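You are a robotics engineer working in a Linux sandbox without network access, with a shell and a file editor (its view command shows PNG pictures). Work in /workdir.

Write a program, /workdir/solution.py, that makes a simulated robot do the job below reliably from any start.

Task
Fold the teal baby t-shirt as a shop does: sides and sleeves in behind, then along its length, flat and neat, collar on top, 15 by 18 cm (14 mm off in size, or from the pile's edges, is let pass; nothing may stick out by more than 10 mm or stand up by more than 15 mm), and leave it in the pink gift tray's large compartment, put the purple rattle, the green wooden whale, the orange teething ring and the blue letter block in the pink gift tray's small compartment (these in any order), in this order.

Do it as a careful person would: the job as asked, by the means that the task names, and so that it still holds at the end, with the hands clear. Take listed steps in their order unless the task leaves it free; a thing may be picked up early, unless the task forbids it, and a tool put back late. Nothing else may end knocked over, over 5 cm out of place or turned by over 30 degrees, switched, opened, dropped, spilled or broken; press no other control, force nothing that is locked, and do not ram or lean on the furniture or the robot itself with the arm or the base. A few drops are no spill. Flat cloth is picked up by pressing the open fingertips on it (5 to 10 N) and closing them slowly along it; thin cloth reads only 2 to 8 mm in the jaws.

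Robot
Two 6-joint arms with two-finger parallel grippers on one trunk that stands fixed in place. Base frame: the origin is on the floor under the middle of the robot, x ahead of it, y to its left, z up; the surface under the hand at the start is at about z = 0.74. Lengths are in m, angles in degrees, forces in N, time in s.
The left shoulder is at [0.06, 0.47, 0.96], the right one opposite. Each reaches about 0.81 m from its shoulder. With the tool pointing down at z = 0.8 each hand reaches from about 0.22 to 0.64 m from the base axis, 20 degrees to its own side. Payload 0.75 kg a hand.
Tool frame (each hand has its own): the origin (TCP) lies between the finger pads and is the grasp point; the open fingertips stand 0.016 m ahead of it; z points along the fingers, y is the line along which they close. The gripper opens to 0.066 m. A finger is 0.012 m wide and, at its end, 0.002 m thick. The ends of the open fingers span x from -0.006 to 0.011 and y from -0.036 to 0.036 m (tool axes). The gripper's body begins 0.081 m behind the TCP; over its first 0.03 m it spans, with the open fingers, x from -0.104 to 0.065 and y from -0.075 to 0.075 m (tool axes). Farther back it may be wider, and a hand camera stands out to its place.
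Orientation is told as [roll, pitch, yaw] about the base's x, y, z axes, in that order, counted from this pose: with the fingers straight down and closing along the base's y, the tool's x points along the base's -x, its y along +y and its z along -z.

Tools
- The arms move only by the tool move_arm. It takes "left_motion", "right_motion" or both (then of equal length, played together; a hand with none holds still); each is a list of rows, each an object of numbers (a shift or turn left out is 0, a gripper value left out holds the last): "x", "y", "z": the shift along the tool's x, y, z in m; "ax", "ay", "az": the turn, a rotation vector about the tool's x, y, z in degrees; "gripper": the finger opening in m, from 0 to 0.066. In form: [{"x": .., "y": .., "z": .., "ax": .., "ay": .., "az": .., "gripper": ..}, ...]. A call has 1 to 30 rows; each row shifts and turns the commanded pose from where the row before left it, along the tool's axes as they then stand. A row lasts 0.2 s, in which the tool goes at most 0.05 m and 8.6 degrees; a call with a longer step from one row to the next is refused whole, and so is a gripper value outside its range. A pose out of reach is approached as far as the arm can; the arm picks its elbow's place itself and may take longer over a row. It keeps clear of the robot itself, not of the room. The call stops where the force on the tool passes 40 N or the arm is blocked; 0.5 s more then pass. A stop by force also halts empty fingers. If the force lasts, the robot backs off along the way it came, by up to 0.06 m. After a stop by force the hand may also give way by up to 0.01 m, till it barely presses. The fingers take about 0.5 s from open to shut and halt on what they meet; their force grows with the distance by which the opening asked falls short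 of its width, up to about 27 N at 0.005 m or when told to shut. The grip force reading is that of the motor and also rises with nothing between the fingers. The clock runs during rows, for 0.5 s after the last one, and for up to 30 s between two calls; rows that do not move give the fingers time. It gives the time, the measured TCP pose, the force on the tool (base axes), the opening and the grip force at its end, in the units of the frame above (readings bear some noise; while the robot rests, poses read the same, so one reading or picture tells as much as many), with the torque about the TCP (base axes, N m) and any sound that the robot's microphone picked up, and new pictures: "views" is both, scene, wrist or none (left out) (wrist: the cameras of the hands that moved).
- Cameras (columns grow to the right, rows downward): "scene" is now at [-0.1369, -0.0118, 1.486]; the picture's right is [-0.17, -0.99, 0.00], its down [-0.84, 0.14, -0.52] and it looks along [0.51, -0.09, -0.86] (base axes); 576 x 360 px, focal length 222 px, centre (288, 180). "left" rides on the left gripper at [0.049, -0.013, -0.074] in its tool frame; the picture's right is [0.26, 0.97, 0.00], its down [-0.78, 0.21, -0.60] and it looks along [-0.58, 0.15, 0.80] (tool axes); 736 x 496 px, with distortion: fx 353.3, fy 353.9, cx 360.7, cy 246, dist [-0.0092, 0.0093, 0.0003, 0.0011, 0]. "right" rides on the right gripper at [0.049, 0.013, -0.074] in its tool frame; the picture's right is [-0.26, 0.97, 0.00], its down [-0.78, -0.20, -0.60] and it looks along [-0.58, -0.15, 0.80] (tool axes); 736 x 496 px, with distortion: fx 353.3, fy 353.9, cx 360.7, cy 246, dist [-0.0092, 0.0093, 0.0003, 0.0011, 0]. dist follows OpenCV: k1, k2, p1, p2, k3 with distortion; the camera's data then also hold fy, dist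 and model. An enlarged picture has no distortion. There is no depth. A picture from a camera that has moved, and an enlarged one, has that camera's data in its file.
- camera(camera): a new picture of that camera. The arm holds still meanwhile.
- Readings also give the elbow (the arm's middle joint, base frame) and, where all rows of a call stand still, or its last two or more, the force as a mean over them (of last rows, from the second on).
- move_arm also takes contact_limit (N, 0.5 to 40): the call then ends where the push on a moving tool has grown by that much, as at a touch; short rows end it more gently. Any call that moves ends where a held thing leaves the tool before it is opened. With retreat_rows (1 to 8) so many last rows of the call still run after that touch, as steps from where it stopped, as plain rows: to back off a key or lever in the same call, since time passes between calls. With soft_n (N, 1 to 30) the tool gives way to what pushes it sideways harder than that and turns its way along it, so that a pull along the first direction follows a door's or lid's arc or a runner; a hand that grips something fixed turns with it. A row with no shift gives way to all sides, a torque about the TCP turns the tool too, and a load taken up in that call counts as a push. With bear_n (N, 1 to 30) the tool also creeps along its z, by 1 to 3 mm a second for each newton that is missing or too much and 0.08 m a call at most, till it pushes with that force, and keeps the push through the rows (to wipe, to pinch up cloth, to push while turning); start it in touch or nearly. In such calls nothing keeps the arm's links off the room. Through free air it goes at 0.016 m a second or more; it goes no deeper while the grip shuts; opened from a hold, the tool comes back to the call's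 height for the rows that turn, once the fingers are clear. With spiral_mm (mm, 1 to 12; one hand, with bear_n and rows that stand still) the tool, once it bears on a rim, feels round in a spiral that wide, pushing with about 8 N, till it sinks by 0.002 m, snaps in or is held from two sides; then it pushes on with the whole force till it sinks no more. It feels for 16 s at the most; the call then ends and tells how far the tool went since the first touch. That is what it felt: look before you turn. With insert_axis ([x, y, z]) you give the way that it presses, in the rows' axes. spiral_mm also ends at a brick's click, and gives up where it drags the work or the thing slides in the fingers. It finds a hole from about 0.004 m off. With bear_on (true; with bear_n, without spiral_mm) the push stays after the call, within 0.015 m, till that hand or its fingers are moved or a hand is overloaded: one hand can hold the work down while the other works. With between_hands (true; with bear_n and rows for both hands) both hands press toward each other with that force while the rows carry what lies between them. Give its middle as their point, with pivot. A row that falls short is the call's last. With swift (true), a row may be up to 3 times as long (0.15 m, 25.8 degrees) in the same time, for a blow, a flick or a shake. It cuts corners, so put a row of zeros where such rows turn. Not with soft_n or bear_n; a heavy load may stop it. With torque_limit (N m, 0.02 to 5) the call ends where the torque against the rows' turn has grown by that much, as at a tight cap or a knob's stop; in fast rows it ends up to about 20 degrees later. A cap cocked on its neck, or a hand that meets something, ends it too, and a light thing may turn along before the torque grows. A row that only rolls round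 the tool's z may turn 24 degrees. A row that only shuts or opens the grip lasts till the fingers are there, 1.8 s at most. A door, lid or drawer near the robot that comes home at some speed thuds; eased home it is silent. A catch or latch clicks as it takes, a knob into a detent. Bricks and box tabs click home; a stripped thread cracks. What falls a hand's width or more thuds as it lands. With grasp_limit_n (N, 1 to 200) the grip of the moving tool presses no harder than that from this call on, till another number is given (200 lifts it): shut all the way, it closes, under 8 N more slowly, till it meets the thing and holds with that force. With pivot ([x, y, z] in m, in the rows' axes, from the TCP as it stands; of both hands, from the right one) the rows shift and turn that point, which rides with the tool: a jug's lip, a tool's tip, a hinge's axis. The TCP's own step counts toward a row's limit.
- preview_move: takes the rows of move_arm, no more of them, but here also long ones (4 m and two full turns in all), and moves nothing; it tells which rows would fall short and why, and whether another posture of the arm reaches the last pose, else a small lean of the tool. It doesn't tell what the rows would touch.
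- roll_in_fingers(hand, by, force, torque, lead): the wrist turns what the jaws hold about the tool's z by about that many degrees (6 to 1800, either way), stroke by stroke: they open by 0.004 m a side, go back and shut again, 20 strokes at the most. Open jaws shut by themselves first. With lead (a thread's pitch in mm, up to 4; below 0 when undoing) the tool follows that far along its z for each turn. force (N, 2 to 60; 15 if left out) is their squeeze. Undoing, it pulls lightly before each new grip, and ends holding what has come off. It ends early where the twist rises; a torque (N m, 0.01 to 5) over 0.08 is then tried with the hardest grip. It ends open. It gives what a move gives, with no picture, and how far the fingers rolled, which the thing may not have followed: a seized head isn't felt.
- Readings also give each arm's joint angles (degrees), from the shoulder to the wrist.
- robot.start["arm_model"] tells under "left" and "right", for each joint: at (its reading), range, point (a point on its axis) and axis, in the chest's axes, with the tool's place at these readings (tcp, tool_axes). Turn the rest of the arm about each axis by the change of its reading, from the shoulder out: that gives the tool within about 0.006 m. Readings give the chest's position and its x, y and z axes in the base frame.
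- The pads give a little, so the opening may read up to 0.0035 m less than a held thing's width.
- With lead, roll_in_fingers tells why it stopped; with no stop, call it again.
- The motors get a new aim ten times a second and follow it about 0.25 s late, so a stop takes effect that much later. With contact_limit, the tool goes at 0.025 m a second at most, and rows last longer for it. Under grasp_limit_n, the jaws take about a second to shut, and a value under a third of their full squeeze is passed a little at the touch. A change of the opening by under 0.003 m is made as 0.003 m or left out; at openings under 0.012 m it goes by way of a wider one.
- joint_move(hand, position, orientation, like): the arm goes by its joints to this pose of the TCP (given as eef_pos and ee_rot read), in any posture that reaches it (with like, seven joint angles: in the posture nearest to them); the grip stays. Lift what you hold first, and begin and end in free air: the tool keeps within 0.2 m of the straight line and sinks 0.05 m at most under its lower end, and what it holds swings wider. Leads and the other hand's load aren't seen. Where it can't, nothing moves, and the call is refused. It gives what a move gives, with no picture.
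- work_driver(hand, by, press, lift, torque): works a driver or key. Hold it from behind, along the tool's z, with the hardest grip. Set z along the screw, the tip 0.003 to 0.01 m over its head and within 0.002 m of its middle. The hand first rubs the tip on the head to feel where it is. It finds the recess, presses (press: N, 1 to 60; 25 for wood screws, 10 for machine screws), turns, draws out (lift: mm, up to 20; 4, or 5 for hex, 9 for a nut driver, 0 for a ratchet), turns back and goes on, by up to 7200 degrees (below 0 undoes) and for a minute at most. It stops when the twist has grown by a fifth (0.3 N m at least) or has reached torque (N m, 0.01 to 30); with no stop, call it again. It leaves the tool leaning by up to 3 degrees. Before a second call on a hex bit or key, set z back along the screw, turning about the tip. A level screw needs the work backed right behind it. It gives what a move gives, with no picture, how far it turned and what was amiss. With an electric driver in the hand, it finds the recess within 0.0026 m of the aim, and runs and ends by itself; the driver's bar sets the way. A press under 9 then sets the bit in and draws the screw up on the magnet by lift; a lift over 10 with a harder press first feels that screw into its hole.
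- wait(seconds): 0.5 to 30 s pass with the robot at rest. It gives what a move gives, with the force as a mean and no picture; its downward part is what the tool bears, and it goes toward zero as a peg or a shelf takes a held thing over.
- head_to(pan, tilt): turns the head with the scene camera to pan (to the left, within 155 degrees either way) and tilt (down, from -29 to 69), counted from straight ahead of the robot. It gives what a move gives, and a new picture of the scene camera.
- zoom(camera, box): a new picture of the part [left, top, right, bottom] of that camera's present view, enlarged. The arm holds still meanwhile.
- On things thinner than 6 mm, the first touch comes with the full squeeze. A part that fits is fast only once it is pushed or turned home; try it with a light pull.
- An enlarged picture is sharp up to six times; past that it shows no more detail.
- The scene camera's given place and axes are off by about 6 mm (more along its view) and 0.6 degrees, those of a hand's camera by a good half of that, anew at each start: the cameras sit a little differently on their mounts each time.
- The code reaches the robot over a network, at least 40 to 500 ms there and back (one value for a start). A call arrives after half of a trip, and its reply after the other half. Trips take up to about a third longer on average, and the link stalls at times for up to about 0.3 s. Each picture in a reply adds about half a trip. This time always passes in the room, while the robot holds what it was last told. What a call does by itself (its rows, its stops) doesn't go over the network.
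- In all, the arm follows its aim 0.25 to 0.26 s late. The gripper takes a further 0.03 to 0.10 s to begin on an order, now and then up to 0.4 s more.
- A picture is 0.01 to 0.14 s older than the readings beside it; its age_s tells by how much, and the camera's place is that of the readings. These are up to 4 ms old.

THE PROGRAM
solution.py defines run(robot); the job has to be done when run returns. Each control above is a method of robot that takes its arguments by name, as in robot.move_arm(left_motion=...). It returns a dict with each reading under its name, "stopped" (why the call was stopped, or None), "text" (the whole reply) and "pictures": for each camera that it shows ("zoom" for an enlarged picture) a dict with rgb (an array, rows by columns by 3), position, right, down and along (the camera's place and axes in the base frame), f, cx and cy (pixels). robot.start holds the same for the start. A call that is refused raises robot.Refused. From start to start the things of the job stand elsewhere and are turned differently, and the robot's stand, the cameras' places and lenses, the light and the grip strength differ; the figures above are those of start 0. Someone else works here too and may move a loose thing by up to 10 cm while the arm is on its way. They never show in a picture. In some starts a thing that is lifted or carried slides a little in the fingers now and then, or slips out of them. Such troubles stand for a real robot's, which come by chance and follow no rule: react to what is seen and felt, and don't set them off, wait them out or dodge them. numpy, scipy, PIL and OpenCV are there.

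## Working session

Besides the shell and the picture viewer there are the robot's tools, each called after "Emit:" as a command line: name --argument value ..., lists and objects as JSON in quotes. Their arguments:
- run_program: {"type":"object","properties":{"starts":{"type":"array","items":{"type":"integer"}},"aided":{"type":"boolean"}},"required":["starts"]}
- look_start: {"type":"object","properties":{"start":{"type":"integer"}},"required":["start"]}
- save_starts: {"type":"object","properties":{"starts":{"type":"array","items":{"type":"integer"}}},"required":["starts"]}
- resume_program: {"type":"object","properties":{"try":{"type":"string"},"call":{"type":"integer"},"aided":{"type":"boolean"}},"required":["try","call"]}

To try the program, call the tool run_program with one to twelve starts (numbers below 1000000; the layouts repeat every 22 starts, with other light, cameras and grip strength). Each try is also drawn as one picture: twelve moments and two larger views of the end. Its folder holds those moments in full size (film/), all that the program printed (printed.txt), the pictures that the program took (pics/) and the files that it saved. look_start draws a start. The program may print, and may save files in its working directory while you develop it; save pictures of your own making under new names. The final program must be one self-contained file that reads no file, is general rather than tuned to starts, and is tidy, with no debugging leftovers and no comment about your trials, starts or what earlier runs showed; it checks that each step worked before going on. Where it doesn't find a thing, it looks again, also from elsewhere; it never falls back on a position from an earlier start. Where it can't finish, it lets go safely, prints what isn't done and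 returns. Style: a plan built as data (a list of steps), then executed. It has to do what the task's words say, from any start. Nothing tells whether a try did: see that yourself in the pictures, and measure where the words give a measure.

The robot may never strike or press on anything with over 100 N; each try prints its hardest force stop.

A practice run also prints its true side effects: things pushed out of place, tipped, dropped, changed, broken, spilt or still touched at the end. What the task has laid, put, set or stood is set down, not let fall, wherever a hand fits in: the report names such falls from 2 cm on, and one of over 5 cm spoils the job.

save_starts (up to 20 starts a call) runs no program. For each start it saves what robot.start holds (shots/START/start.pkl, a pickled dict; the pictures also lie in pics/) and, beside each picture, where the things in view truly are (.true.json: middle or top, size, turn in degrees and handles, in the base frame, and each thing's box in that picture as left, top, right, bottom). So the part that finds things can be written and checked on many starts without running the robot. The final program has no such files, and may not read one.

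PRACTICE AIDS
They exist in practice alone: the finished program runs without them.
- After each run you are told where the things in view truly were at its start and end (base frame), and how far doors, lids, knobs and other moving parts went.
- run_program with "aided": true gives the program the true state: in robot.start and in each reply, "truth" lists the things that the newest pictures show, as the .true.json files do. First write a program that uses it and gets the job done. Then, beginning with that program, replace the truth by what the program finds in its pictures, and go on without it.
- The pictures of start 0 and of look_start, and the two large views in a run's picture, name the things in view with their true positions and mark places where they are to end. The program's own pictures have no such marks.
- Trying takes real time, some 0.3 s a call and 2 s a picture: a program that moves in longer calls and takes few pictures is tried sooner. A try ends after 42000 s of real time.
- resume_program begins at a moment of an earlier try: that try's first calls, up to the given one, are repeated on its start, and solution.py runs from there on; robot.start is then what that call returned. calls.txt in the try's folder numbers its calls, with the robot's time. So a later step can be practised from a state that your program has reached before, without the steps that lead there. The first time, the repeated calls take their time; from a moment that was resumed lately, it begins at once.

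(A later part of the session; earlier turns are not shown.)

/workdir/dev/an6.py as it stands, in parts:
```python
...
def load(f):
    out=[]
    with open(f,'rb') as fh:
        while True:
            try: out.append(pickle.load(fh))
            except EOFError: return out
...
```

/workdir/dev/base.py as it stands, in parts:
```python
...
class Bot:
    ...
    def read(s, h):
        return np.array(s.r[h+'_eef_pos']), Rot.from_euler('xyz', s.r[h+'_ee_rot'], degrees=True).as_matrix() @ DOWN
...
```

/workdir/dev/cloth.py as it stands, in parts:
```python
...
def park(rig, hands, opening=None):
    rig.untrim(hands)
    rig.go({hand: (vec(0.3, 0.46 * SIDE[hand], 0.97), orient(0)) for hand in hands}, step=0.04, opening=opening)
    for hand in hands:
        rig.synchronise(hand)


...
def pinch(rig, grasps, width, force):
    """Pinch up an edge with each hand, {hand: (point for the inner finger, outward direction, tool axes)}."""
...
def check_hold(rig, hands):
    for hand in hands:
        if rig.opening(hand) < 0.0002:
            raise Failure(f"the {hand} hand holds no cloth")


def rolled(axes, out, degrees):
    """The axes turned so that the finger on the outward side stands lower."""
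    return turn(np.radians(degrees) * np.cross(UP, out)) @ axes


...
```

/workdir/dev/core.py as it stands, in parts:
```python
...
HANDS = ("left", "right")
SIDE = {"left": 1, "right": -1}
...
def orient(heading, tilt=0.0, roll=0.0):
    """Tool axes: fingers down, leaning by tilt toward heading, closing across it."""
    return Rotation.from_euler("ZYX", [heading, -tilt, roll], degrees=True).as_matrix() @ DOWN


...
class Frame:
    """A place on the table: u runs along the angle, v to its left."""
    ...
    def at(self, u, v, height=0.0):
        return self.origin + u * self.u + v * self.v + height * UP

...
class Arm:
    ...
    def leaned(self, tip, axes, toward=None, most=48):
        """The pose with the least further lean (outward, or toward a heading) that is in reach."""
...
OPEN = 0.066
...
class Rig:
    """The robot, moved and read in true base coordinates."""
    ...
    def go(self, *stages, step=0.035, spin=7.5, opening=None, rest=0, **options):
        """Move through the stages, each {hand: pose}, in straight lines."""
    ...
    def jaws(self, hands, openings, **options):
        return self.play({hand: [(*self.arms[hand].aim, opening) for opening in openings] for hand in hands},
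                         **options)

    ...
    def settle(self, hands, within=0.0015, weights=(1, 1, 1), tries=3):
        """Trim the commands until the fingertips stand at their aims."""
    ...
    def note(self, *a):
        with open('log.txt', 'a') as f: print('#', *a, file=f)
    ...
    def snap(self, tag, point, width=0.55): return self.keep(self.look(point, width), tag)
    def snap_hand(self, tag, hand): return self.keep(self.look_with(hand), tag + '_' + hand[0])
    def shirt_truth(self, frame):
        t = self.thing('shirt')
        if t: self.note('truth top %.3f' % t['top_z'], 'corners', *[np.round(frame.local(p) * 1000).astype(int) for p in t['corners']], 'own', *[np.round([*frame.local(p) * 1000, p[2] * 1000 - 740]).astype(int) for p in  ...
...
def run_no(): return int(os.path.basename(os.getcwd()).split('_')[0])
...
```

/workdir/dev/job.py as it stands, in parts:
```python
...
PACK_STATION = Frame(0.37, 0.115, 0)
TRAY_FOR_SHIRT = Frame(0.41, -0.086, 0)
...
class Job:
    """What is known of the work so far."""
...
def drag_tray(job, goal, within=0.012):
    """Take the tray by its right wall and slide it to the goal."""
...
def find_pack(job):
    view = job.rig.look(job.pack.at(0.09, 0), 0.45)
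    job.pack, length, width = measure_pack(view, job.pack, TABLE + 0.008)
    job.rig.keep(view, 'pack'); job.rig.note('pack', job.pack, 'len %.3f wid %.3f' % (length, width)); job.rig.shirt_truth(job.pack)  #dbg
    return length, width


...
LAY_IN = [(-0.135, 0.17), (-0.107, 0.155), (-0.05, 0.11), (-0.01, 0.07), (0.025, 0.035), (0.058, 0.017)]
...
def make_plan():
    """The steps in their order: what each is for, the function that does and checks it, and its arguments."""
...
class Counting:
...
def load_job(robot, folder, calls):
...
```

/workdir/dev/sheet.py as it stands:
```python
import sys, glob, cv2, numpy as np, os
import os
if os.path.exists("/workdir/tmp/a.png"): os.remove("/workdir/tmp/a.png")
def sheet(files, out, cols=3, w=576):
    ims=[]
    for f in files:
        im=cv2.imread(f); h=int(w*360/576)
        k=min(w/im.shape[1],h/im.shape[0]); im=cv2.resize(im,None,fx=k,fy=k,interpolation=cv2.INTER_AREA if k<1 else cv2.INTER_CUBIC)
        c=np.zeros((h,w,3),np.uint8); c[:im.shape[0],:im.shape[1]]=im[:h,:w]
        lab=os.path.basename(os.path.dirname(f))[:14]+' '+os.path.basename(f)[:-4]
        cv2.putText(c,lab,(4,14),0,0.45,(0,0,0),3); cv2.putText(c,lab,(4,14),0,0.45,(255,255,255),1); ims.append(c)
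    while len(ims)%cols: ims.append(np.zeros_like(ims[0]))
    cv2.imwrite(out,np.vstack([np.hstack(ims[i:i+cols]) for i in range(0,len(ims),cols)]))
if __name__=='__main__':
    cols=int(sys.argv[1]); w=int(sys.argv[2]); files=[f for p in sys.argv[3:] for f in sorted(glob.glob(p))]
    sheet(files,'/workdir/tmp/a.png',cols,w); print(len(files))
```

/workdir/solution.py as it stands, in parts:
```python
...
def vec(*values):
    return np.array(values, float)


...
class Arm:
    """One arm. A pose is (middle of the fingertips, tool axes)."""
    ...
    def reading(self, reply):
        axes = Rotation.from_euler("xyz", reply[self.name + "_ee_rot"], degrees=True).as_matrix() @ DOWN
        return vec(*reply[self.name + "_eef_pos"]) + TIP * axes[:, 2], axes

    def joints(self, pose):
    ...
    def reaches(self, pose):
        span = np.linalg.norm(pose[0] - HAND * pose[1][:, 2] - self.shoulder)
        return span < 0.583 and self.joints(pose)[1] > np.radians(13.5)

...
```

View /workdir/tmp/a.png

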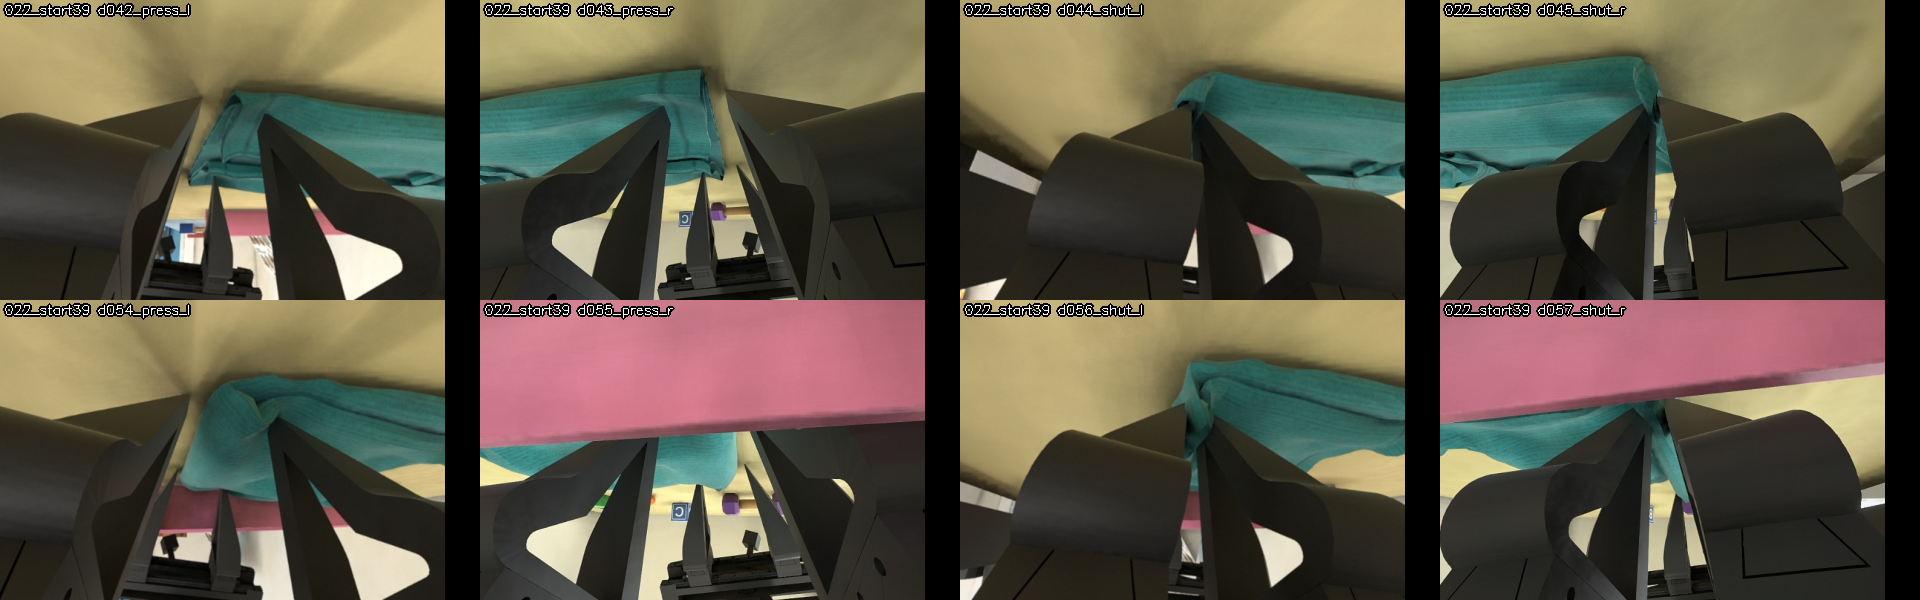

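```bash
cd /workdir && cat > dev/x1.py <<'E'

def stereo(rig, at, tag):
    h = 'right'; arm = rig.arms[h]
    for du, dv in ((0.0, 0), (0.04, 0.03), (0.0, -0.05), (-0.04, 0.02)):
        rig.go({h: arm.leaned(at.at(0.05 + du, dv, 0.14), orient(15, 25))}, step=0.04, rest=1, opening=OPEN); rig.snap_hand(tag, h)
    park(rig, [h])
    with open('frames.pkl', 'ab') as f: pickle.dump((tag, *at.origin[:2], at.angle), f)

def lay_in(job):
    rig = job.rig
    P = VARIANTS[run_no()]; rig.note(P)
    find_pack(job)
    drag_tray(job, Frame(*(TRAY_FOR_SHIRT.origin + (job.pack.origin - PACK_STATION.origin) * (0, 1, 0))[:2], 0), 0.008)
    pack, tray, depth = job.pack, job.tray, P['depth']

    def poses(at, u, height, roll=0):
        return {hand: rig.arms[hand].leaned(at.at(u, 0.048 * SIDE[hand], height), rolled(
            orient(heading, 30), -at.u, roll), heading) for hand in HANDS for heading in [at.angle - 90 * SIDE[hand]]}

    pinch(rig, {hand: (tip, -pack.u, axes) for hand, (tip, axes) in poses(pack, depth, P['h'], P['roll']).items()},
          depth + P['out'], P['force'])
    rig.go(poses(pack, 0.015, 0.04), poses(pack, 0.02, 0.12), poses(pack, 0.02, 0.2), step=0.015)
    rig.snap('hang', pack.at(0.02, 0, 0.12), 0.35)
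    rig.go(poses(tray, LAY_IN[0][0], 0.22), step=0.02, spin=4)
    check_hold(rig, HANDS)
    rig.go(*[poses(tray, u + P['du'] * k / 5, height, -P['pitch'] * k / 5) for k, (u, height) in enumerate(LAY_IN)], step=0.012)
    rig.settle(HANDS, 0.003, (1, 1, 0), 1)
    rig.snap_hand('laid', 'left')
    rig.jaws(HANDS, [0.016, 0.03, 0.04, 0.04])
    rig.snap_hand('opened', 'left')
    rig.go(poses(tray, 0.06 + P['du'], 0.05, -P['pitch'] / 2), poses(tray, 0.06, 0.13), step=0.012)
    park(rig, HANDS)
    rig.snap('done', tray.at(0, 0), 0.35); rig.shirt_truth(tray)
    stereo(rig, tray, 'st')

VARIANTS = {23: dict(depth=0.018, out=0.01, roll=20, h=0.008, force=6, du=0.01, pitch=20),
            24: dict(depth=0.03, out=0.01, roll=9, h=0.008, force=8, du=0.01, pitch=25)}
E
cat > dev/mk.sh <<'E'
#!/bin/bash
# usage: mk.sh [resume_folder calls] ; extra python for dev_setup in $EXTRA ; extra file in $X ; number of steps in $N
cd /workdir
cat dev/core.py dev/things.py dev/cloth.py dev/job.py $X | grep -v '^    job, plan = Job(Rig(robot)), make_plan()' > solution.py
if [ -n "$1" ]; then
cat >> solution.py <<F
def dev_setup(robot):
    job, purpose = load_job(robot, '$1', $2); plan = make_plan(); plan = plan[[s[0] for s in plan].index(purpose):]
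F
else
cat >> solution.py <<F
def dev_setup(robot):
    job, plan = Job(Rig(robot)), make_plan(); job.rig.robot = Counting(robot)
F
fi
cat >> solution.py <<F
    $EXTRA
    return job, plan[:$N]
F
python3 -m pyflakes solution.py 2>/dev/null; python3 -c "import ast;ast.parse(open('solution.py').read())"
E
X=dev/x1.py N=1 dev/mk.sh 022_start39 180; sed -n '178,183p' runs/022_start39/calls.txt | cut -c1-120
```

```text
178 259.3 s move_arm
179 262.0 s move_arm
180 262.1 s zoom
181 262.4 s zoom
182 262.7 s zoom
183 264.9 s move_arm
```

Emit:
resume_program --try "022_start39" --call 180 --aided true

```text
start 39: the program ran to its end; ended at 365 s after 68 calls; force stops 1, the hardest at 41 N; side effects: none; picture: runs/023_start39/film.png
truly, at the start (base frame, m): pink gift tray's large compartment top [0.414, -0.291, 0.744], turned -88.0 degrees; teal baby t-shirt middle [0.381, 0.067, 0.742], its own corners (two of the hem, then the upper outer ends) [[0.19, -0.056, 0.742], [0.207, 0.212, 0.744], [0.481, 0.27, 0.743], [0.455, -0.147, 0.743]], the middle of its top edge [0.541, 0.057, 0.742], 100% lying open; purple rattle middle [0.334, 0.328, 0.756], turned 6.0 degrees; pink gift tray's small compartment top [0.58, -0.286, 0.744], turned -88.0 degrees; green wooden whale middle [0.614, 0.355, 0.75], turned -125.0 degrees; orange teething ring middle [0.547, 0.234, 0.748], turned -157.0 degrees; blue letter block middle [0.478, 0.441, 0.758], turned -83.0 degrees; pink gift tray middle [0.472, -0.289, 0.765], turned -88.0 degrees
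truly, at the end (base frame, m): pink gift tray's large compartment top [0.401, -0.082, 0.744], turned -89.0 degrees; teal baby t-shirt middle [0.448, 0.12, 0.751], its own corners (two of the hem, then the upper outer ends) [[0.536, 0.099, 0.743], [0.538, 0.139, 0.742], [0.45, 0.083, 0.751], [0.467, 0.172, 0.75]], the middle of its top edge [0.531, 0.119, 0.742], 27% lying open; purple rattle middle [0.334, 0.328, 0.756], turned 6.0 degrees; pink gift tray's small compartment top [0.568, -0.078, 0.744], turned -89.0 degrees; green wooden whale middle [0.614, 0.355, 0.75], turned -125.0 degrees; orange teething ring middle [0.523, 0.334, 0.748], turned -127.0 degrees; blue letter block middle [0.478, 0.441, 0.758], turned -83.0 degrees; green puzzle box middle [0.34, -0.705, 0.758], turned -93.0 degrees; blue marble box middle [0.24, -0.705, 0.758], turned -85.0 degrees; orange jacks box middle [0.44, -0.715, 0.755], turned -83.0 degrees; red domino box middle [0.245, -0.825, 0.757], turned -87.0 degrees; yellow crayon box middle [0.345, -0.825, 0.751], turned -94.0 degrees
Trying to lay the shirt in the large compartment: the left hand does not reach its place
Trying to lay the shirt in the large compartment: the left hand does not reach its place
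Trying to lay the shirt in the large compartment: the left hand does not reach its place
Trying to lay the shirt in the large compartment: stopped in row 5 (left hand): the force on the tool passed its limit at 41 N (the readings are from after the stop)
Not done: lay the shirt in the large compartment
```

Emit:
resume_program --try "022_start39" --call 180 --aided true

```text
start 39: the program ran to its end; ended at 416 s after 101 calls; force stops 2, the hardest at 53 N; side effects: none; picture: runs/024_start39/film.png
truly, at the start (base frame, m): pink gift tray's large compartment top [0.414, -0.291, 0.744], turned -88.0 degrees; teal baby t-shirt middle [0.381, 0.067, 0.742], its own corners (two of the hem, then the upper outer ends) [[0.19, -0.056, 0.742], [0.207, 0.212, 0.744], [0.481, 0.27, 0.743], [0.455, -0.147, 0.743]], the middle of its top edge [0.541, 0.057, 0.742], 100% lying open; purple rattle middle [0.334, 0.328, 0.756], turned 6.0 degrees; pink gift tray's small compartment top [0.58, -0.286, 0.744], turned -88.0 degrees; green wooden whale middle [0.614, 0.355, 0.75], turned -125.0 degrees; orange teething ring middle [0.547, 0.234, 0.748], turned -157.0 degrees; blue letter block middle [0.478, 0.441, 0.758], turned -83.0 degrees; pink gift tray middle [0.472, -0.289, 0.765], turned -88.0 degrees
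truly, at the end (base frame, m): pink gift tray's large compartment top [0.404, -0.406, 0.744], turned -89.0 degrees; teal baby t-shirt middle [0.4, -0.411, 0.757], its own corners (two of the hem, then the upper outer ends) [[0.325, -0.451, 0.749], [0.331, -0.373, 0.753], [0.376, -0.443, 0.758], [0.37, -0.362, 0.758]], the middle of its top edge [0.308, -0.412, 0.746], 29% lying open; purple rattle middle [0.334, 0.328, 0.756], turned 6.0 degrees; pink gift tray's small compartment top [0.571, -0.404, 0.744], turned -89.0 degrees; green wooden whale middle [0.614, 0.355, 0.75], turned -125.0 degrees; orange teething ring middle [0.523, 0.334, 0.748], turned -127.0 degrees; blue letter block middle [0.478, 0.441, 0.758], turned -83.0 degrees; pink gift tray middle [0.463, -0.405, 0.765], turned -89.0 degrees; green puzzle box middle [0.34, -0.705, 0.758], turned -93.0 degrees; blue marble box middle [0.24, -0.705, 0.758], turned -85.0 degrees; orange jacks box middle [0.44, -0.715, 0.755], turned -83.0 degrees; red domino box middle [0.245, -0.825, 0.757], turned -87.0 degrees; yellow crayon box middle [0.345, -0.825, 0.751], turned -94.0 degrees
Trying to lay the shirt in the large compartment: the left hand does not reach its place
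Trying to lay the shirt in the large compartment: the left hand holds no cloth
Trying to lay the shirt in the large compartment: the left hand holds no cloth
Trying to lay the shirt in the large compartment: the shirt does not lie as a pack
Not done: lay the shirt in the large compartment
```

```bash
cd /workdir; head -24 runs/023_start39/log.txt | cut -c1-330; echo; grep -v "^# tray" runs/024_start39/log.txt | sed -n '12,34p' | cut -c1-330
```

```text
# STEP lay the shirt in the large compartment 0
# CALL 181
# {'depth': 0.018, 'out': 0.01, 'roll': 20, 'h': 0.008, 'force': 6, 'du': 0.01, 'pitch': 20}
# pack Frame(0.3608, 0.1245, 0.1) len 0.173 wid 0.159
# truth top 0.778 corners [ -4 -76] [144 -75] [140  81] [ 0 75] own [156 -17   3] [157  23   2] [ 71 -36  11] [84 53 10] neck [150   3]
# tray Frame(0.4176, -0.3501, 0.4) 1.0 {'name': "pink gift tray's large compartment", 'top': [0.413, -0.343, 0.744], 'size': [0.184, 0.214], 'yaw': -89.0}
lower     w3 t266.2 | r [ 458 -441  826] e[0 2 1] r[1 0 0] F[-3 -1  2] o30.0 g0 
lower     w4 t267.5 | r [ 461 -440  804] e[3 3 2] r[1 0 0] F[1 0 3] o30.0 g0 
drag_tray w4 t269.0 | r [ 462 -440  773] e[3 3 3] r[1 0 0] F[2 1 4] o30.0 g0 
drag_tray w6 t271.6 | r [ 461 -440  771] e[3 3 1] r[1 0 0] F[1 0 4] o2.7 g18 
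drag_tray w11 t275.9 | r [ 451 -172  771] e[ 1 -2  1] r[0 0 0] F[-7 -6  1] o2.7 g17 
drag_tray w11 t277.1 | r [ 451 -172  771] e[ 1 -2  1] r[0 0 0] F[-7 -6  2] o23.5 g0 
withdraw  w12 t278.8 | r [ 447 -172  837] e[ -3  -2 -13] r[-1  1  0] F[ 2  0 -4] o23.5 g0 
park      w14 t281.3 | r [ 302 -457  967] e[ 2  3 -3] r[1 0 0] F[6 0 1] o23.5 g0 
# tray Frame(0.4092, -0.0804, -0.2) 1.0 {'name': "pink gift tray's large compartment", 'top': [0.403, -0.077, 0.744], 'size': [0.184, 0.214], 'yaw': -90.0}
lower     w17 t285.9 | l [366 176 785] e[1 4 1] r[ 1 -1  0] F[-3  3  2] o28.1 g0 | r [366  75 786] e[ 1 -2  2] r[0 0 0] F[-2 -4  4] o27.5 g0 
lower     w25 t287.0 | l [365 174 769] e[1 2 1] r[1 0 0] F[-3  3  4] o28.1 g0 | r [366  75 768] e[ 1 -1  0] r[0 0 0] F[-4 -7  4] o27.5 g0 
lower     w38 t288.1 | l [366 172 764] e[0 0 0] r[0 0 0] F[-5  3  3] o28.1 g0 | r [366  76 758] e[1 0 1] r[0 0 0] F[-3 -7  3] o27.8 g0  left hand out of reach, approached as far as the arm can: row 2 (row 2: joint 6 at its end (1 is at the shoulder); short by 0.007 m and 1.0 degrees)
press     w50 t289.1 | l [365 171 760] e[0 0 0] r[0 0 0] F[-4  3  4] o28.1 g0 | r [366  77 753] e[1 0 2] r[0 0 0] F[-2 -8  5] o27.5 g0  left hand out of reach, approached as far as the arm can: row 2 (row 2: joint 6 at its end (1 is at the shoulder); short by 0.006 m and 1.0 degrees)
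press     w62 t290.0 | l [366 171 758] e[0 0 0] r[0 0 0] F[-4  2  4] o28.1 g0 | r [366  78 752] e[1 1 4] r[0 0 0] F[-4 -7  8] o27.8 g0  left hand out of reach, approached as far as the arm can: row 1 (row 1: joint 6 at its end (1 is at the shoulder); short by 0.01 m and 1.0 degrees)
press     w74 t290.9 | l [366 170 756] e[0 0 0] r[0 0 0] F[-3  2  4] o28.1 g0 | r [366  78 752] e[3 4 8] r[1 0 0] F[-4 -8  8] o27.5 g0  left hand out of reach, approached as far as the arm can: row 1 (row 1: joint 6 at its end (1 is at the shoulder); short by 0.01 m and 1.0 degrees)
press     w83 t291.8 | l [365 172 753] e[0 0 0] r[0 0 0] F[-4  2  5] o28.1 g0 | r [366  78 752] e[ 4  6 12] r[ 1 -1  0] F[-3 -6 10] o27.5 g0  left hand out of reach, approached as far as the arm can: row 1 (row 1: joint 6 at its end (1 is at the shoulder); short by 0.009 m and 1.0 degrees)
# FAILED the left hand does not reach its place
let_go    w92 t293.0 | l [370 172 754] e[5 0 2] r[0 0 0] F[-1  1  4] o43.7 g0 

withdraw  w17 t278.9 | r [ 447 -173  836] e[ -3  -3 -14] r[-1  2  0] F[ 1  0 -5] o23.5 g0 
park      w19 t281.3 | r [ 302 -458  967] e[ 2  2 -3] r[1 0 0] F[6 0 2] o23.5 g0 
lower     w23 t286.0 | l [373 175 786] e[2 3 2] r[ 0 -1  0] F[0 2 3] o40.0 g0 | r [373  74 786] e[ 2 -2  2] r[0 0 0] F[-4 -4  3] o39.7 g0 
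lower     w33 t287.1 | l [372 173 771] e[2 1 3] r[ 0 -1  0] F[-1  1  3] o40.0 g0 | r [372  76 770] e[ 1 -1  2] r[-1  0  0] F[-6 -7  3] o39.7 g0 
lower     w50 t288.4 | l [372 173 759] e[1 0 2] r[ 0 -1  0] F[0 0 4] o40.0 g0 | r [371  76 758] e[0 0 1] r[-1  0  0] F[-5 -8  4] o39.7 g0 
press     w82 t290.1 | l [371 172 750] e[ 2 -3  5] r[ 0 -1  0] F[-5  2  8] o40.0 g0 | r [372  78 751] e[ 4  5 10] r[ 1 -1  0] F[-4 -7  7] o39.7 g0 
press     w114 t291.6 | l [371 172 750] e[ 5 -6  9] r[-1 -1  1] F[-2  2 13] o40.0 g0 | r [372  78 751] e[ 8 12 19] r[ 2 -2 -1] F[ 2  2 10] o39.7 g0 
pinch     w175 t295.0 | l [374 173 752] e[ 8 -5 11] r[-1 -2  0] F[-1  0 13] o7.8 g20 | r [376  76 753] e[12 10 21] r[ 2 -2 -1] F[ 1  0 12] o7.3 g21 
pinch     w204 t296.7 | l [370 175 762] e[-4  2 -8] r[1 1 0] F[ 1 -4 -5] o6.7 g16 | r [373  75 757] e[ -3  -1 -14] r[-1  1  1] F[ 2  5 -3] o6.7 g19 
lay_in    w269 t300.7 | l [378 175 929] e[ -2   2 -11] r[1 1 0] F[ 0 -1 -5] o6.7 g15 | r [380  77 920] e[ -1   1 -20] r[-2  1  0] F[ 1  2 -5] o6.5 g18 
lay_in    w320 t304.0 | l [275 -26 955] e[ 0  4 -5] r[1 0 0] F[-5  8 -2] o6.7 g16 | r [ 276 -125  957] e[ 2  2 -3] r[0 0 0] F[5 6 0] o6.5 g18 
lay_in    w421 t310.3 | l [455 -42 790] e[0 0 0] r[0 0 0] F[-8  5 16] o6.5 g14 | r [ 459 -125  768] e[0 3 2] r[0 0 0] F[-9 -5  4] o6.5 g19  left hand out of reach, approached as far as the arm can: row 28 (row 28: joint 2 at its end (1 is at the shoulder); short by 0.005 m and 3.0 degrees)
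lay_in    w435 t311.2 | l [456 -42 791] e[0 0 0] r[0 0 0] F[ 0 -3 17] o6.5 g15 | r [ 461 -124  768] e[-1  5  4] r[1 0 0] F[-10  -4   4] o6.5 g19  left hand out of reach, approached as far as the arm can: row 1 (row 1: joint 2 at its end (1 is at the shoulder); short by 0.014 m and 4.0 degrees)
lay_in    w451 t312.2 | l [456 -42 792] e[0 0 0] r[0 0 0] F[ 4 -4 16] o6.5 g14 | r [ 463 -122  767] e[-1  6  4] r[1 0 1] F[-10  -4   5] o6.5 g18  left hand out of reach, approached as far as the arm can: row 1 (row 1: joint 2 at its end (1 is at the shoulder); short by 0.031 m and 7.0 degrees)
lay_in    w466 t313.2 | l [456 -42 792] e[0 0 0] r[0 0 0] F[ 3 -4 18] o6.5 g15 | r [ 465 -121  765] e[-2  8  4] r[1 0 1] F[-11  -3   4] o6.5 g18  left hand out of reach, approached as far as the arm can: row 1 (row 1: joint 2 at its end (1 is at the shoulder); short by 0.019 m and 6.0 degrees)
# FAILED the left hand does not reach its place
let_go    w484 t314.3 | l [456 -42 792] e[0 0 0] r[0 0 0] F[ 2 -3 19] o6.5 g15 | r [ 466 -119  761] e[-1  9  8] r[1 0 1] F[-7 -2  9] o6.5 g18  left hand out of reach, approached as far as the arm can: row 1 (row 1: joint 2 at its end (1 is at the shoulder); short by 0.005 m and 0.0 degrees)
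let_go    w507 t315.5 | l [456 -42 792] e[0 0 0] r[0 0 0] F[ 6 -5 21] o6.5 g15 | r [ 468 -118  758] e[ 0 10 14] r[2 0 1] F[-7 -2 13] o6.7 g19  left hand out of reach, approached as far as the arm can: row 1 (row 1: joint 2 at its end (1 is at the shoulder); short by 0.014 m and 1.0 degrees)
let_go    w528 t316.8 | l [455 -43 794] e[-1 -1  2] r[0 0 0] F[ 1 -2 23] o20.5 g0 
let_go    w543 t318.1 | r [ 471 -120  756] e[ 3  9 12] r[ 1 -1  0] F[-7 -3 12] o21.9 g0 
withdraw  w562 t319.9 | l [453 -27 795] e[ -3  15 -55] r[5 4 1] F[10 -8 -7] o22.4 g0 | r [ 466 -130  835] e[ -2  -1 -15] r[0 2 0] F[ 1  1 -5] o22.7 g0 
withdraw  w574 t321.4 | l [456 112 840] e[  0  14 -40] r[4 4 2] F[ 9 -4 -6] o22.4 g0 
park      w576 t325.1 | l [291 459 968] e[-9 -1 -2] r[3 4 1] F[ 1  0 -4] o22.4 g0 | r [ 303 -457  968] e[ 3  3 -2] r[1 0 0] F[5 1 1] o22.7 g0 
```

```bash
cd /workdir && cat > /tmp/q.py <<'E'
import pickle, numpy as np
G={}; exec(open('/workdir/solution.py').read(),G); globals().update(G)
st=pickle.load(open('/workdir/shots/0/start.pkl','rb'))
for h in HANDS: print(h, st['arm_model'][h]['range'], st['arm_model'][h]['at']); print(np.round(np.degrees(Arm(h,st).joints(Arm(h,st).reading(st))),1))
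arm=Arm('left',st)
for roll in (0,-10,-25):
    p=arm.leaned(vec(0.477,-0.035,0.757), rolled(orient(-90,30),vec(-1,0,0),roll), -90); print(roll, arm.reaches(p), np.round(np.degrees(arm.joints(p)),1), np.round(p[1][:,2],2))
for roll in (0,9,20):
  for h in HANDS:
    arm=Arm(h,st); p=arm.leaned(vec(0.366,0.124+0.048*SIDE[h],0.748), rolled(orient(-90*SIDE[h],30),vec(-1,0,0),roll), -90*SIDE[h]); print(h,roll, arm.reaches(p), np.round(np.degrees(arm.joints(p)),1))
import itertools
for run in ('023_start39','024_start39'):
    f=open('/workdir/runs/%s/trace.pkl'%run,'rb'); n=0
    try:
        while n<3:
            name,rep,arms,se=pickle.load(f)
            if 'out of reach' in rep['text']: print(run, rep['left_joint angles'], rep['right_joint angles']); n+=1
    except EOFError: pass
E
python3 /tmp/q.py
```

```text
left [[-175.0, 175.0], [-104.0, 70.0], [0.0, 0.0], [2.0, 178.0], [-175.0, 175.0], [-105.0, 126.0], [-175.0, 175.0]] [29.24, 2.95, 0.0, 85.32, 0.05, 92.69, 29.06]
[-29.3  75.8 -74.   -0.   92.7 -29.1]
right [[-175.0, 175.0], [-104.0, 70.0], [0.0, 0.0], [2.0, 178.0], [-175.0, 175.0], [-105.0, 126.0], [-175.0, 175.0]] [53.52, 23.43, 0.0, 67.49, 0.06, 90.0, 53.21]
[ 53.5  55.4 -56.3   0.1  90.   53.3]
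0 True [-43.6  16.3 -36.1 -27.4  51.8  60.1] [ 0.   -0.5  -0.87]
-10 False [-33.3   5.3 -44.2 -96.4  63.8 121. ] [-0.15 -0.97 -0.2 ]
-25 False [-31.7 -16.2  -0.  -84.2  78.   88.2] [-0.37 -0.92 -0.15]
left 0 True [ -31.8   48.7 -106.8  -61.2   29.   112.2]
right 0 True [ 55.1  25.  -56.   28.3  37.1 -54.4]
left 9 True [ -34.5   50.8 -112.5  -80.2   19.9  133.2]
right 9 True [ 57.7  27.7 -62.2  19.7  26.9 -50.1]
left 20 True [ -38.1   51.6 -118.5 -130.4   16.  -174.9]
right 20 True [ 61.1  29.6 -68.2  -3.6  15.9 -31.2]
023_start39 [38.8, 24.4, 0.0, 130.1, 118.6, 14.2, -175.2] [61.7, 48.2, 0.0, 79.8, -5.1, 16.4, -27.0]
023_start39 [38.8, 25.1, 0.0, 129.8, 119.1, 14.5, -176.0] [61.7, 48.8, 0.0, 79.7, -5.3, 15.8, -26.8]
023_start39 [38.8, 25.6, 0.0, 129.5, 119.7, 14.6, -176.4] [61.7, 49.0, 0.0, 79.6, -5.3, 15.5, -26.8]
024_start39 [36.4, 68.7, 0.0, 44.8, 63.2, 68.3, -84.5] [27.1, 51.3, 0.0, 71.8, 39.8, 66.9, -72.9]
024_start39 [36.3, 68.5, 0.0, 45.6, 64.5, 68.0, -86.2] [27.0, 52.4, 0.0, 69.8, 39.7, 68.4, -72.4]
024_start39 [36.2, 68.5, 0.0, 46.0, 65.4, 68.0, -87.0] [27.0, 53.1, 0.0, 68.6, 39.7, 68.8, -72.2]
```

```bash
cd /workdir && sed -n '89,112p' runs/022_start39/log.txt | cut -c1-190; python3 dev/sheet.py 3 600 runs/022_start39/d02[5-9]*.jpg runs/022_start39/d040*.jpg
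```

```text
# STEP fold the right side and sleeve in 0
# CALL 102
# shirt Frame(0.2963, -0.0579, 21.4) 1.0
lower     w338 t145.4 | l [495  72 784] e[ 1  4 -1] r[1 0 0] F[-8  8  2] o65.6 g0 | r [ 444 -101  786] e[2 2 7] r[0 0 0] F[2 1 3] o65.9 g0 
lower     w339 t146.5 | l [495  69 766] e[ 1  1 -1] r[1 0 0] F[-8  7  2] o65.6 g0 | r [ 444 -101  768] e[1 1 7] r[0 0 0] F[1 2 2] o65.9 g0 
press     w347 t148.2 | l [495  69 747] e[ 3 -1  2] r[ 0 -1  0] F[-2  2  5] o65.6 g0 | r [ 444 -102  749] e[3 3 9] r[ 1 -1  0] F[-3 -3  5] o65.9 g0 
press     w359 t149.7 | l [496  69 746] e[ 8 -4 13] r[ 0 -2  0] F[ 7 -7 14] o65.6 g0 | r [ 443 -102  748] e[ 5  6 11] r[ 1 -1  0] F[2 1 7] o65.9 g0 
slide     w388 t152.8 | l [535  69 748] e[  6 -10  17] r[-1 -2  1] F[-2  0 13] o65.9 g1 | r [391 -35 750] e[-2 11 14] r[ 1 -1  3] F[-7 -5 10] o65.9 g0 
slide     w396 t153.6 | l [536  69 748] e[  5 -14  17] r[-1 -2  1] F[ 10 -10  12] o65.6 g0 | r [391 -34 750] e[-8 16 14] r[ 1 -1  3] F[-5 -3 10] o65.9 g0 
withdraw  w408 t155.8 | l [528  87 828] e[ -2   4 -22] r[2 1 0] F[ 4 -4 -5] o65.6 g0 | r [398 -54 836] e[ -1  -4 -14] r[-1  1  0] F[ 0  1 -4] o65.9 g0 
withdraw  w409 t157.3 | r [ 400 -189  874] e[ 0  1 -6] r[0 1 0] F[8 6 0] o65.9 g0 
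park      w411 t160.5 | l [301 458 969] e[ 1 -2 -1] r[0 0 0] F[ 7 -1  1] o65.6 g0 | r [ 301 -457  968] e[ 1  3 -2] r[1 0 0] F[5 1 0] o65.9 g0 
# shirt Frame(0.3007, 0.0153, 6.5) 0.79
lower     w414 t164.7 | l [525  90 783] e[ 0  4 -2] r[1 0 0] F[-10   9   1] o65.6 g0 | r [433 -64 785] e[3 1 6] r[0 0 0] F[1 0 2] o65.9 g0 
lower     w415 t165.8 | l [526  88 765] e[ 2  2 -2] r[1 0 0] F[-5  5  3] o65.6 g0 | r [432 -65 767] e[1 0 6] r[0 0 0] F[2 1 3] o65.9 g0 
press     w423 t167.7 | l [527  88 747] e[5 0 2] r[ 0 -1  0] F[-6  6  4] o65.6 g0 | r [431 -67 745] e[2 1 6] r[0 0 0] F[-5 -6  5] o65.9 g0 
press     w436 t169.2 | l [527  88 746] e[10 -3 13] r[-1 -1  1] F[-9  9 13] o65.6 g0 | r [431 -67 745] e[ 5  4 12] r[ 1 -1  0] F[ 3  3 10] o65.9 g0 
slide     w460 t171.7 | l [536  74 746] e[ 8 -5 16] r[-1 -1  1] F[-7  7 13] o65.6 g0 | r [409 -50 745] e[16 -3 11] r[ 1 -1 -1] F[ 6  3 10] o65.9 g0 
slide     w470 t172.7 | l [537  73 746] e[ 7 -6 16] r[-1 -1  0] F[-10   9  15] o65.6 g0 | r [398 -41 745] e[15 -2 11] r[ 1 -1 -1] F[ 8  6 11] o65.9 g0 
withdraw  w483 t174.6 | l [528  82 829] e[ -2   3 -21] r[1 1 0] F[ 4 -3 -4] o65.6 g0 | r [381 -43 834] e[ -1  -4 -16] r[-1  1  0] F[ 1  1 -5] o65.9 g0 
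withdraw  w484 t176.1 | r [ 384 -179  873] e[ 2  1 -7] r[0 1 0] F[ 7  6 -1] o65.9 g0 
park      w486 t179.2 | l [303 459 969] e[ 3 -1 -1] r[ 0 -1  0] F[5 0 0] o65.6 g0 | r [ 302 -457  968] e[ 2  3 -2] r[1 0 0] F[7 1 0] o65.9 g0 
# shirt Frame(0.2921, 0.0741, -9.9) 0.83
# fold 1 Frame(0.2906, 0.0717, -9.4) 0.74 474 (array([0.08  , 0.0767]), array([0.02, 0.31]))
6
```

View /workdir/tmp/a.png

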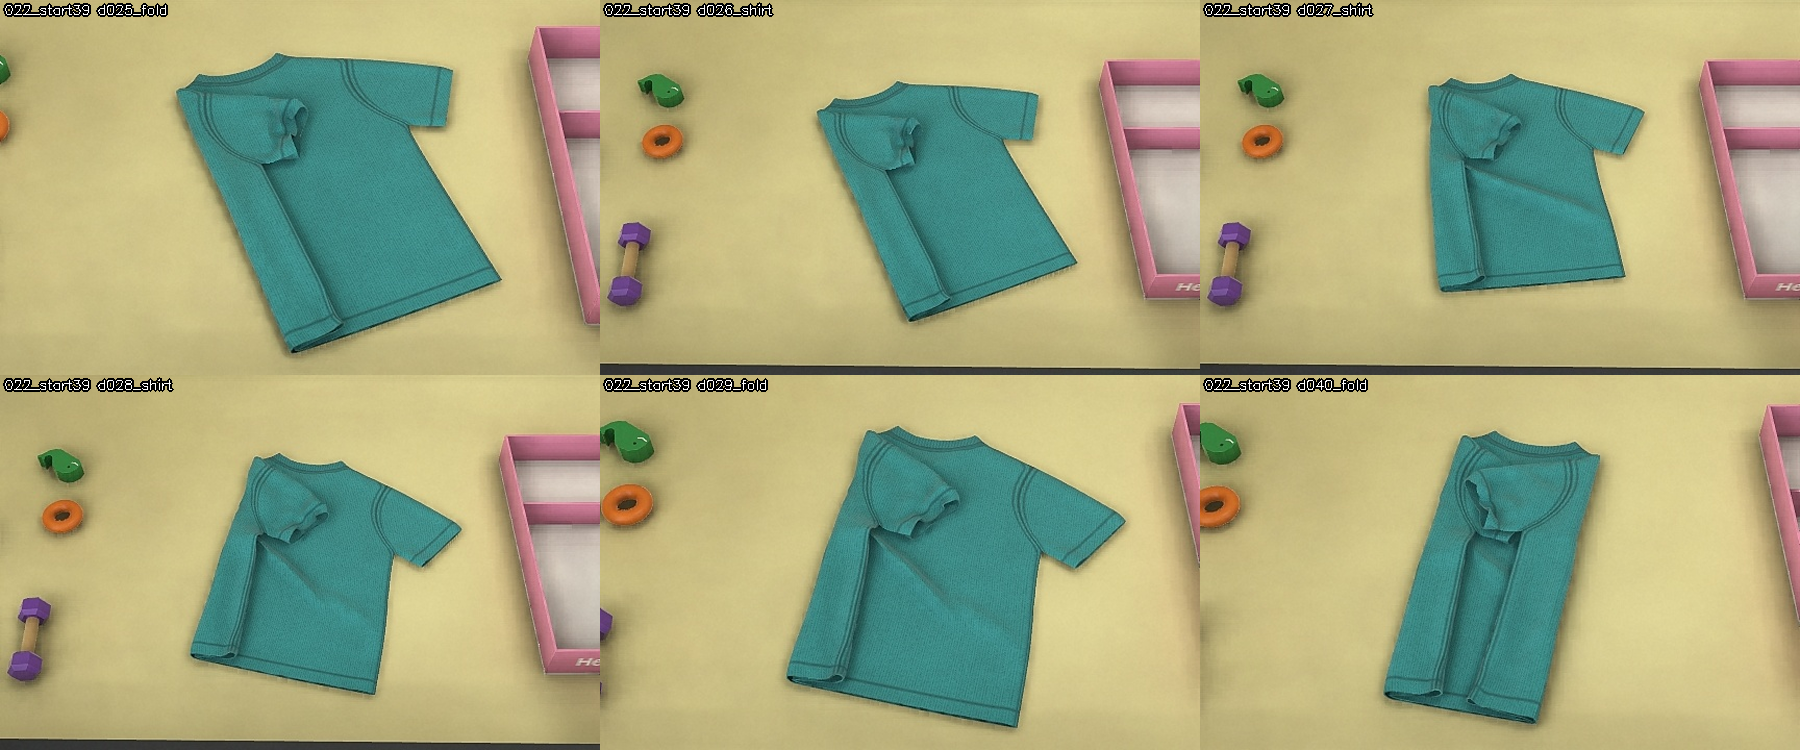

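```bash
cd /workdir && cat dev/e14.py | cut -c1-260; for r in 016 017 018 019; do echo $r; grep -h '^#' runs/${r}_start114/log.txt | grep -o "top_z': [0-9.]*\|^# [a-z{][^F]\{0,110\}" | tr '\n' ';' | cut -c1-600; echo; done
```

```text
def run(robot):
    rig = Rig(robot)
    shirt = survey(rig)
    truth = {}
    for tag, p, w in (('all', vec(0.45, 0.03, TABLE), 1.4), ('toys', vec(0.45, 0.36, TABLE), 0.95), ('tray', vec(0.48, -0.33, TABLE), 0.7)):
        rig.snap(tag, p, w); truth.update({t['name']: t for t in rig.truth})
    rig.go({'left': (vec(0.16, 0.70, 1.0), orient(45))}, step=0.04)
    rig.snap('toys2', vec(0.45, 0.36, TABLE), 0.95); truth.update({t['name']: t for t in rig.truth})
    rig.truth = list(truth.values()); pickle.dump(truth, open('truth.pkl', 'wb'))
    arm = rig.arms['left']
    for name in ('rattle', 'whale', 'ring', 'letter block'):
        rig.truth = list(truth.values())
        c = vec(*rig.thing(name)['centre'])
        rig.go({'left': (vec(0.2, 0.70, 1.0), orient(45))}, step=0.04)
        rig.snap(name[:4], c, 0.2)
        tip = c + 0.09 * UP; tip[0] = max(tip[0], 0.27)
        rig.go({'left': arm.leaned(tip + 0.05 * UP, orient(0))}, {'left': arm.leaned(tip, orient(0))}, step=0.04, rest=1)
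        rig.snap_hand(name[:4], 'left')
016
# pack ;top_z': 0.778;

017
# pack ;top_z': 0.778;# tilts [30, 30];# {'name': 'teal baby t-shirt', 'centre': [0.386, -0.015, 0.771], 'corners': [[0.305, -0.173, 0.757], [0.466, 0.0;top_z': 0.819;

018
# tilts [31, 31] [34, 36];# {'left': np.float64(0.001712953862480827), 'right': np.float64(-0.00019305701279903522)};

019
# tilts [28, 28] [31, 31];# {'left': np.float64(0.0010997376089966213), 'right': np.float64(-0.0002627010849488567)};# {'name': 'teal baby t-shirt', 'centre': [0.361, -0.093, 0.759], 'corners': [[0.272, -0.18, 0.76], [0.429, -0.15;top_z': 0.788;
```

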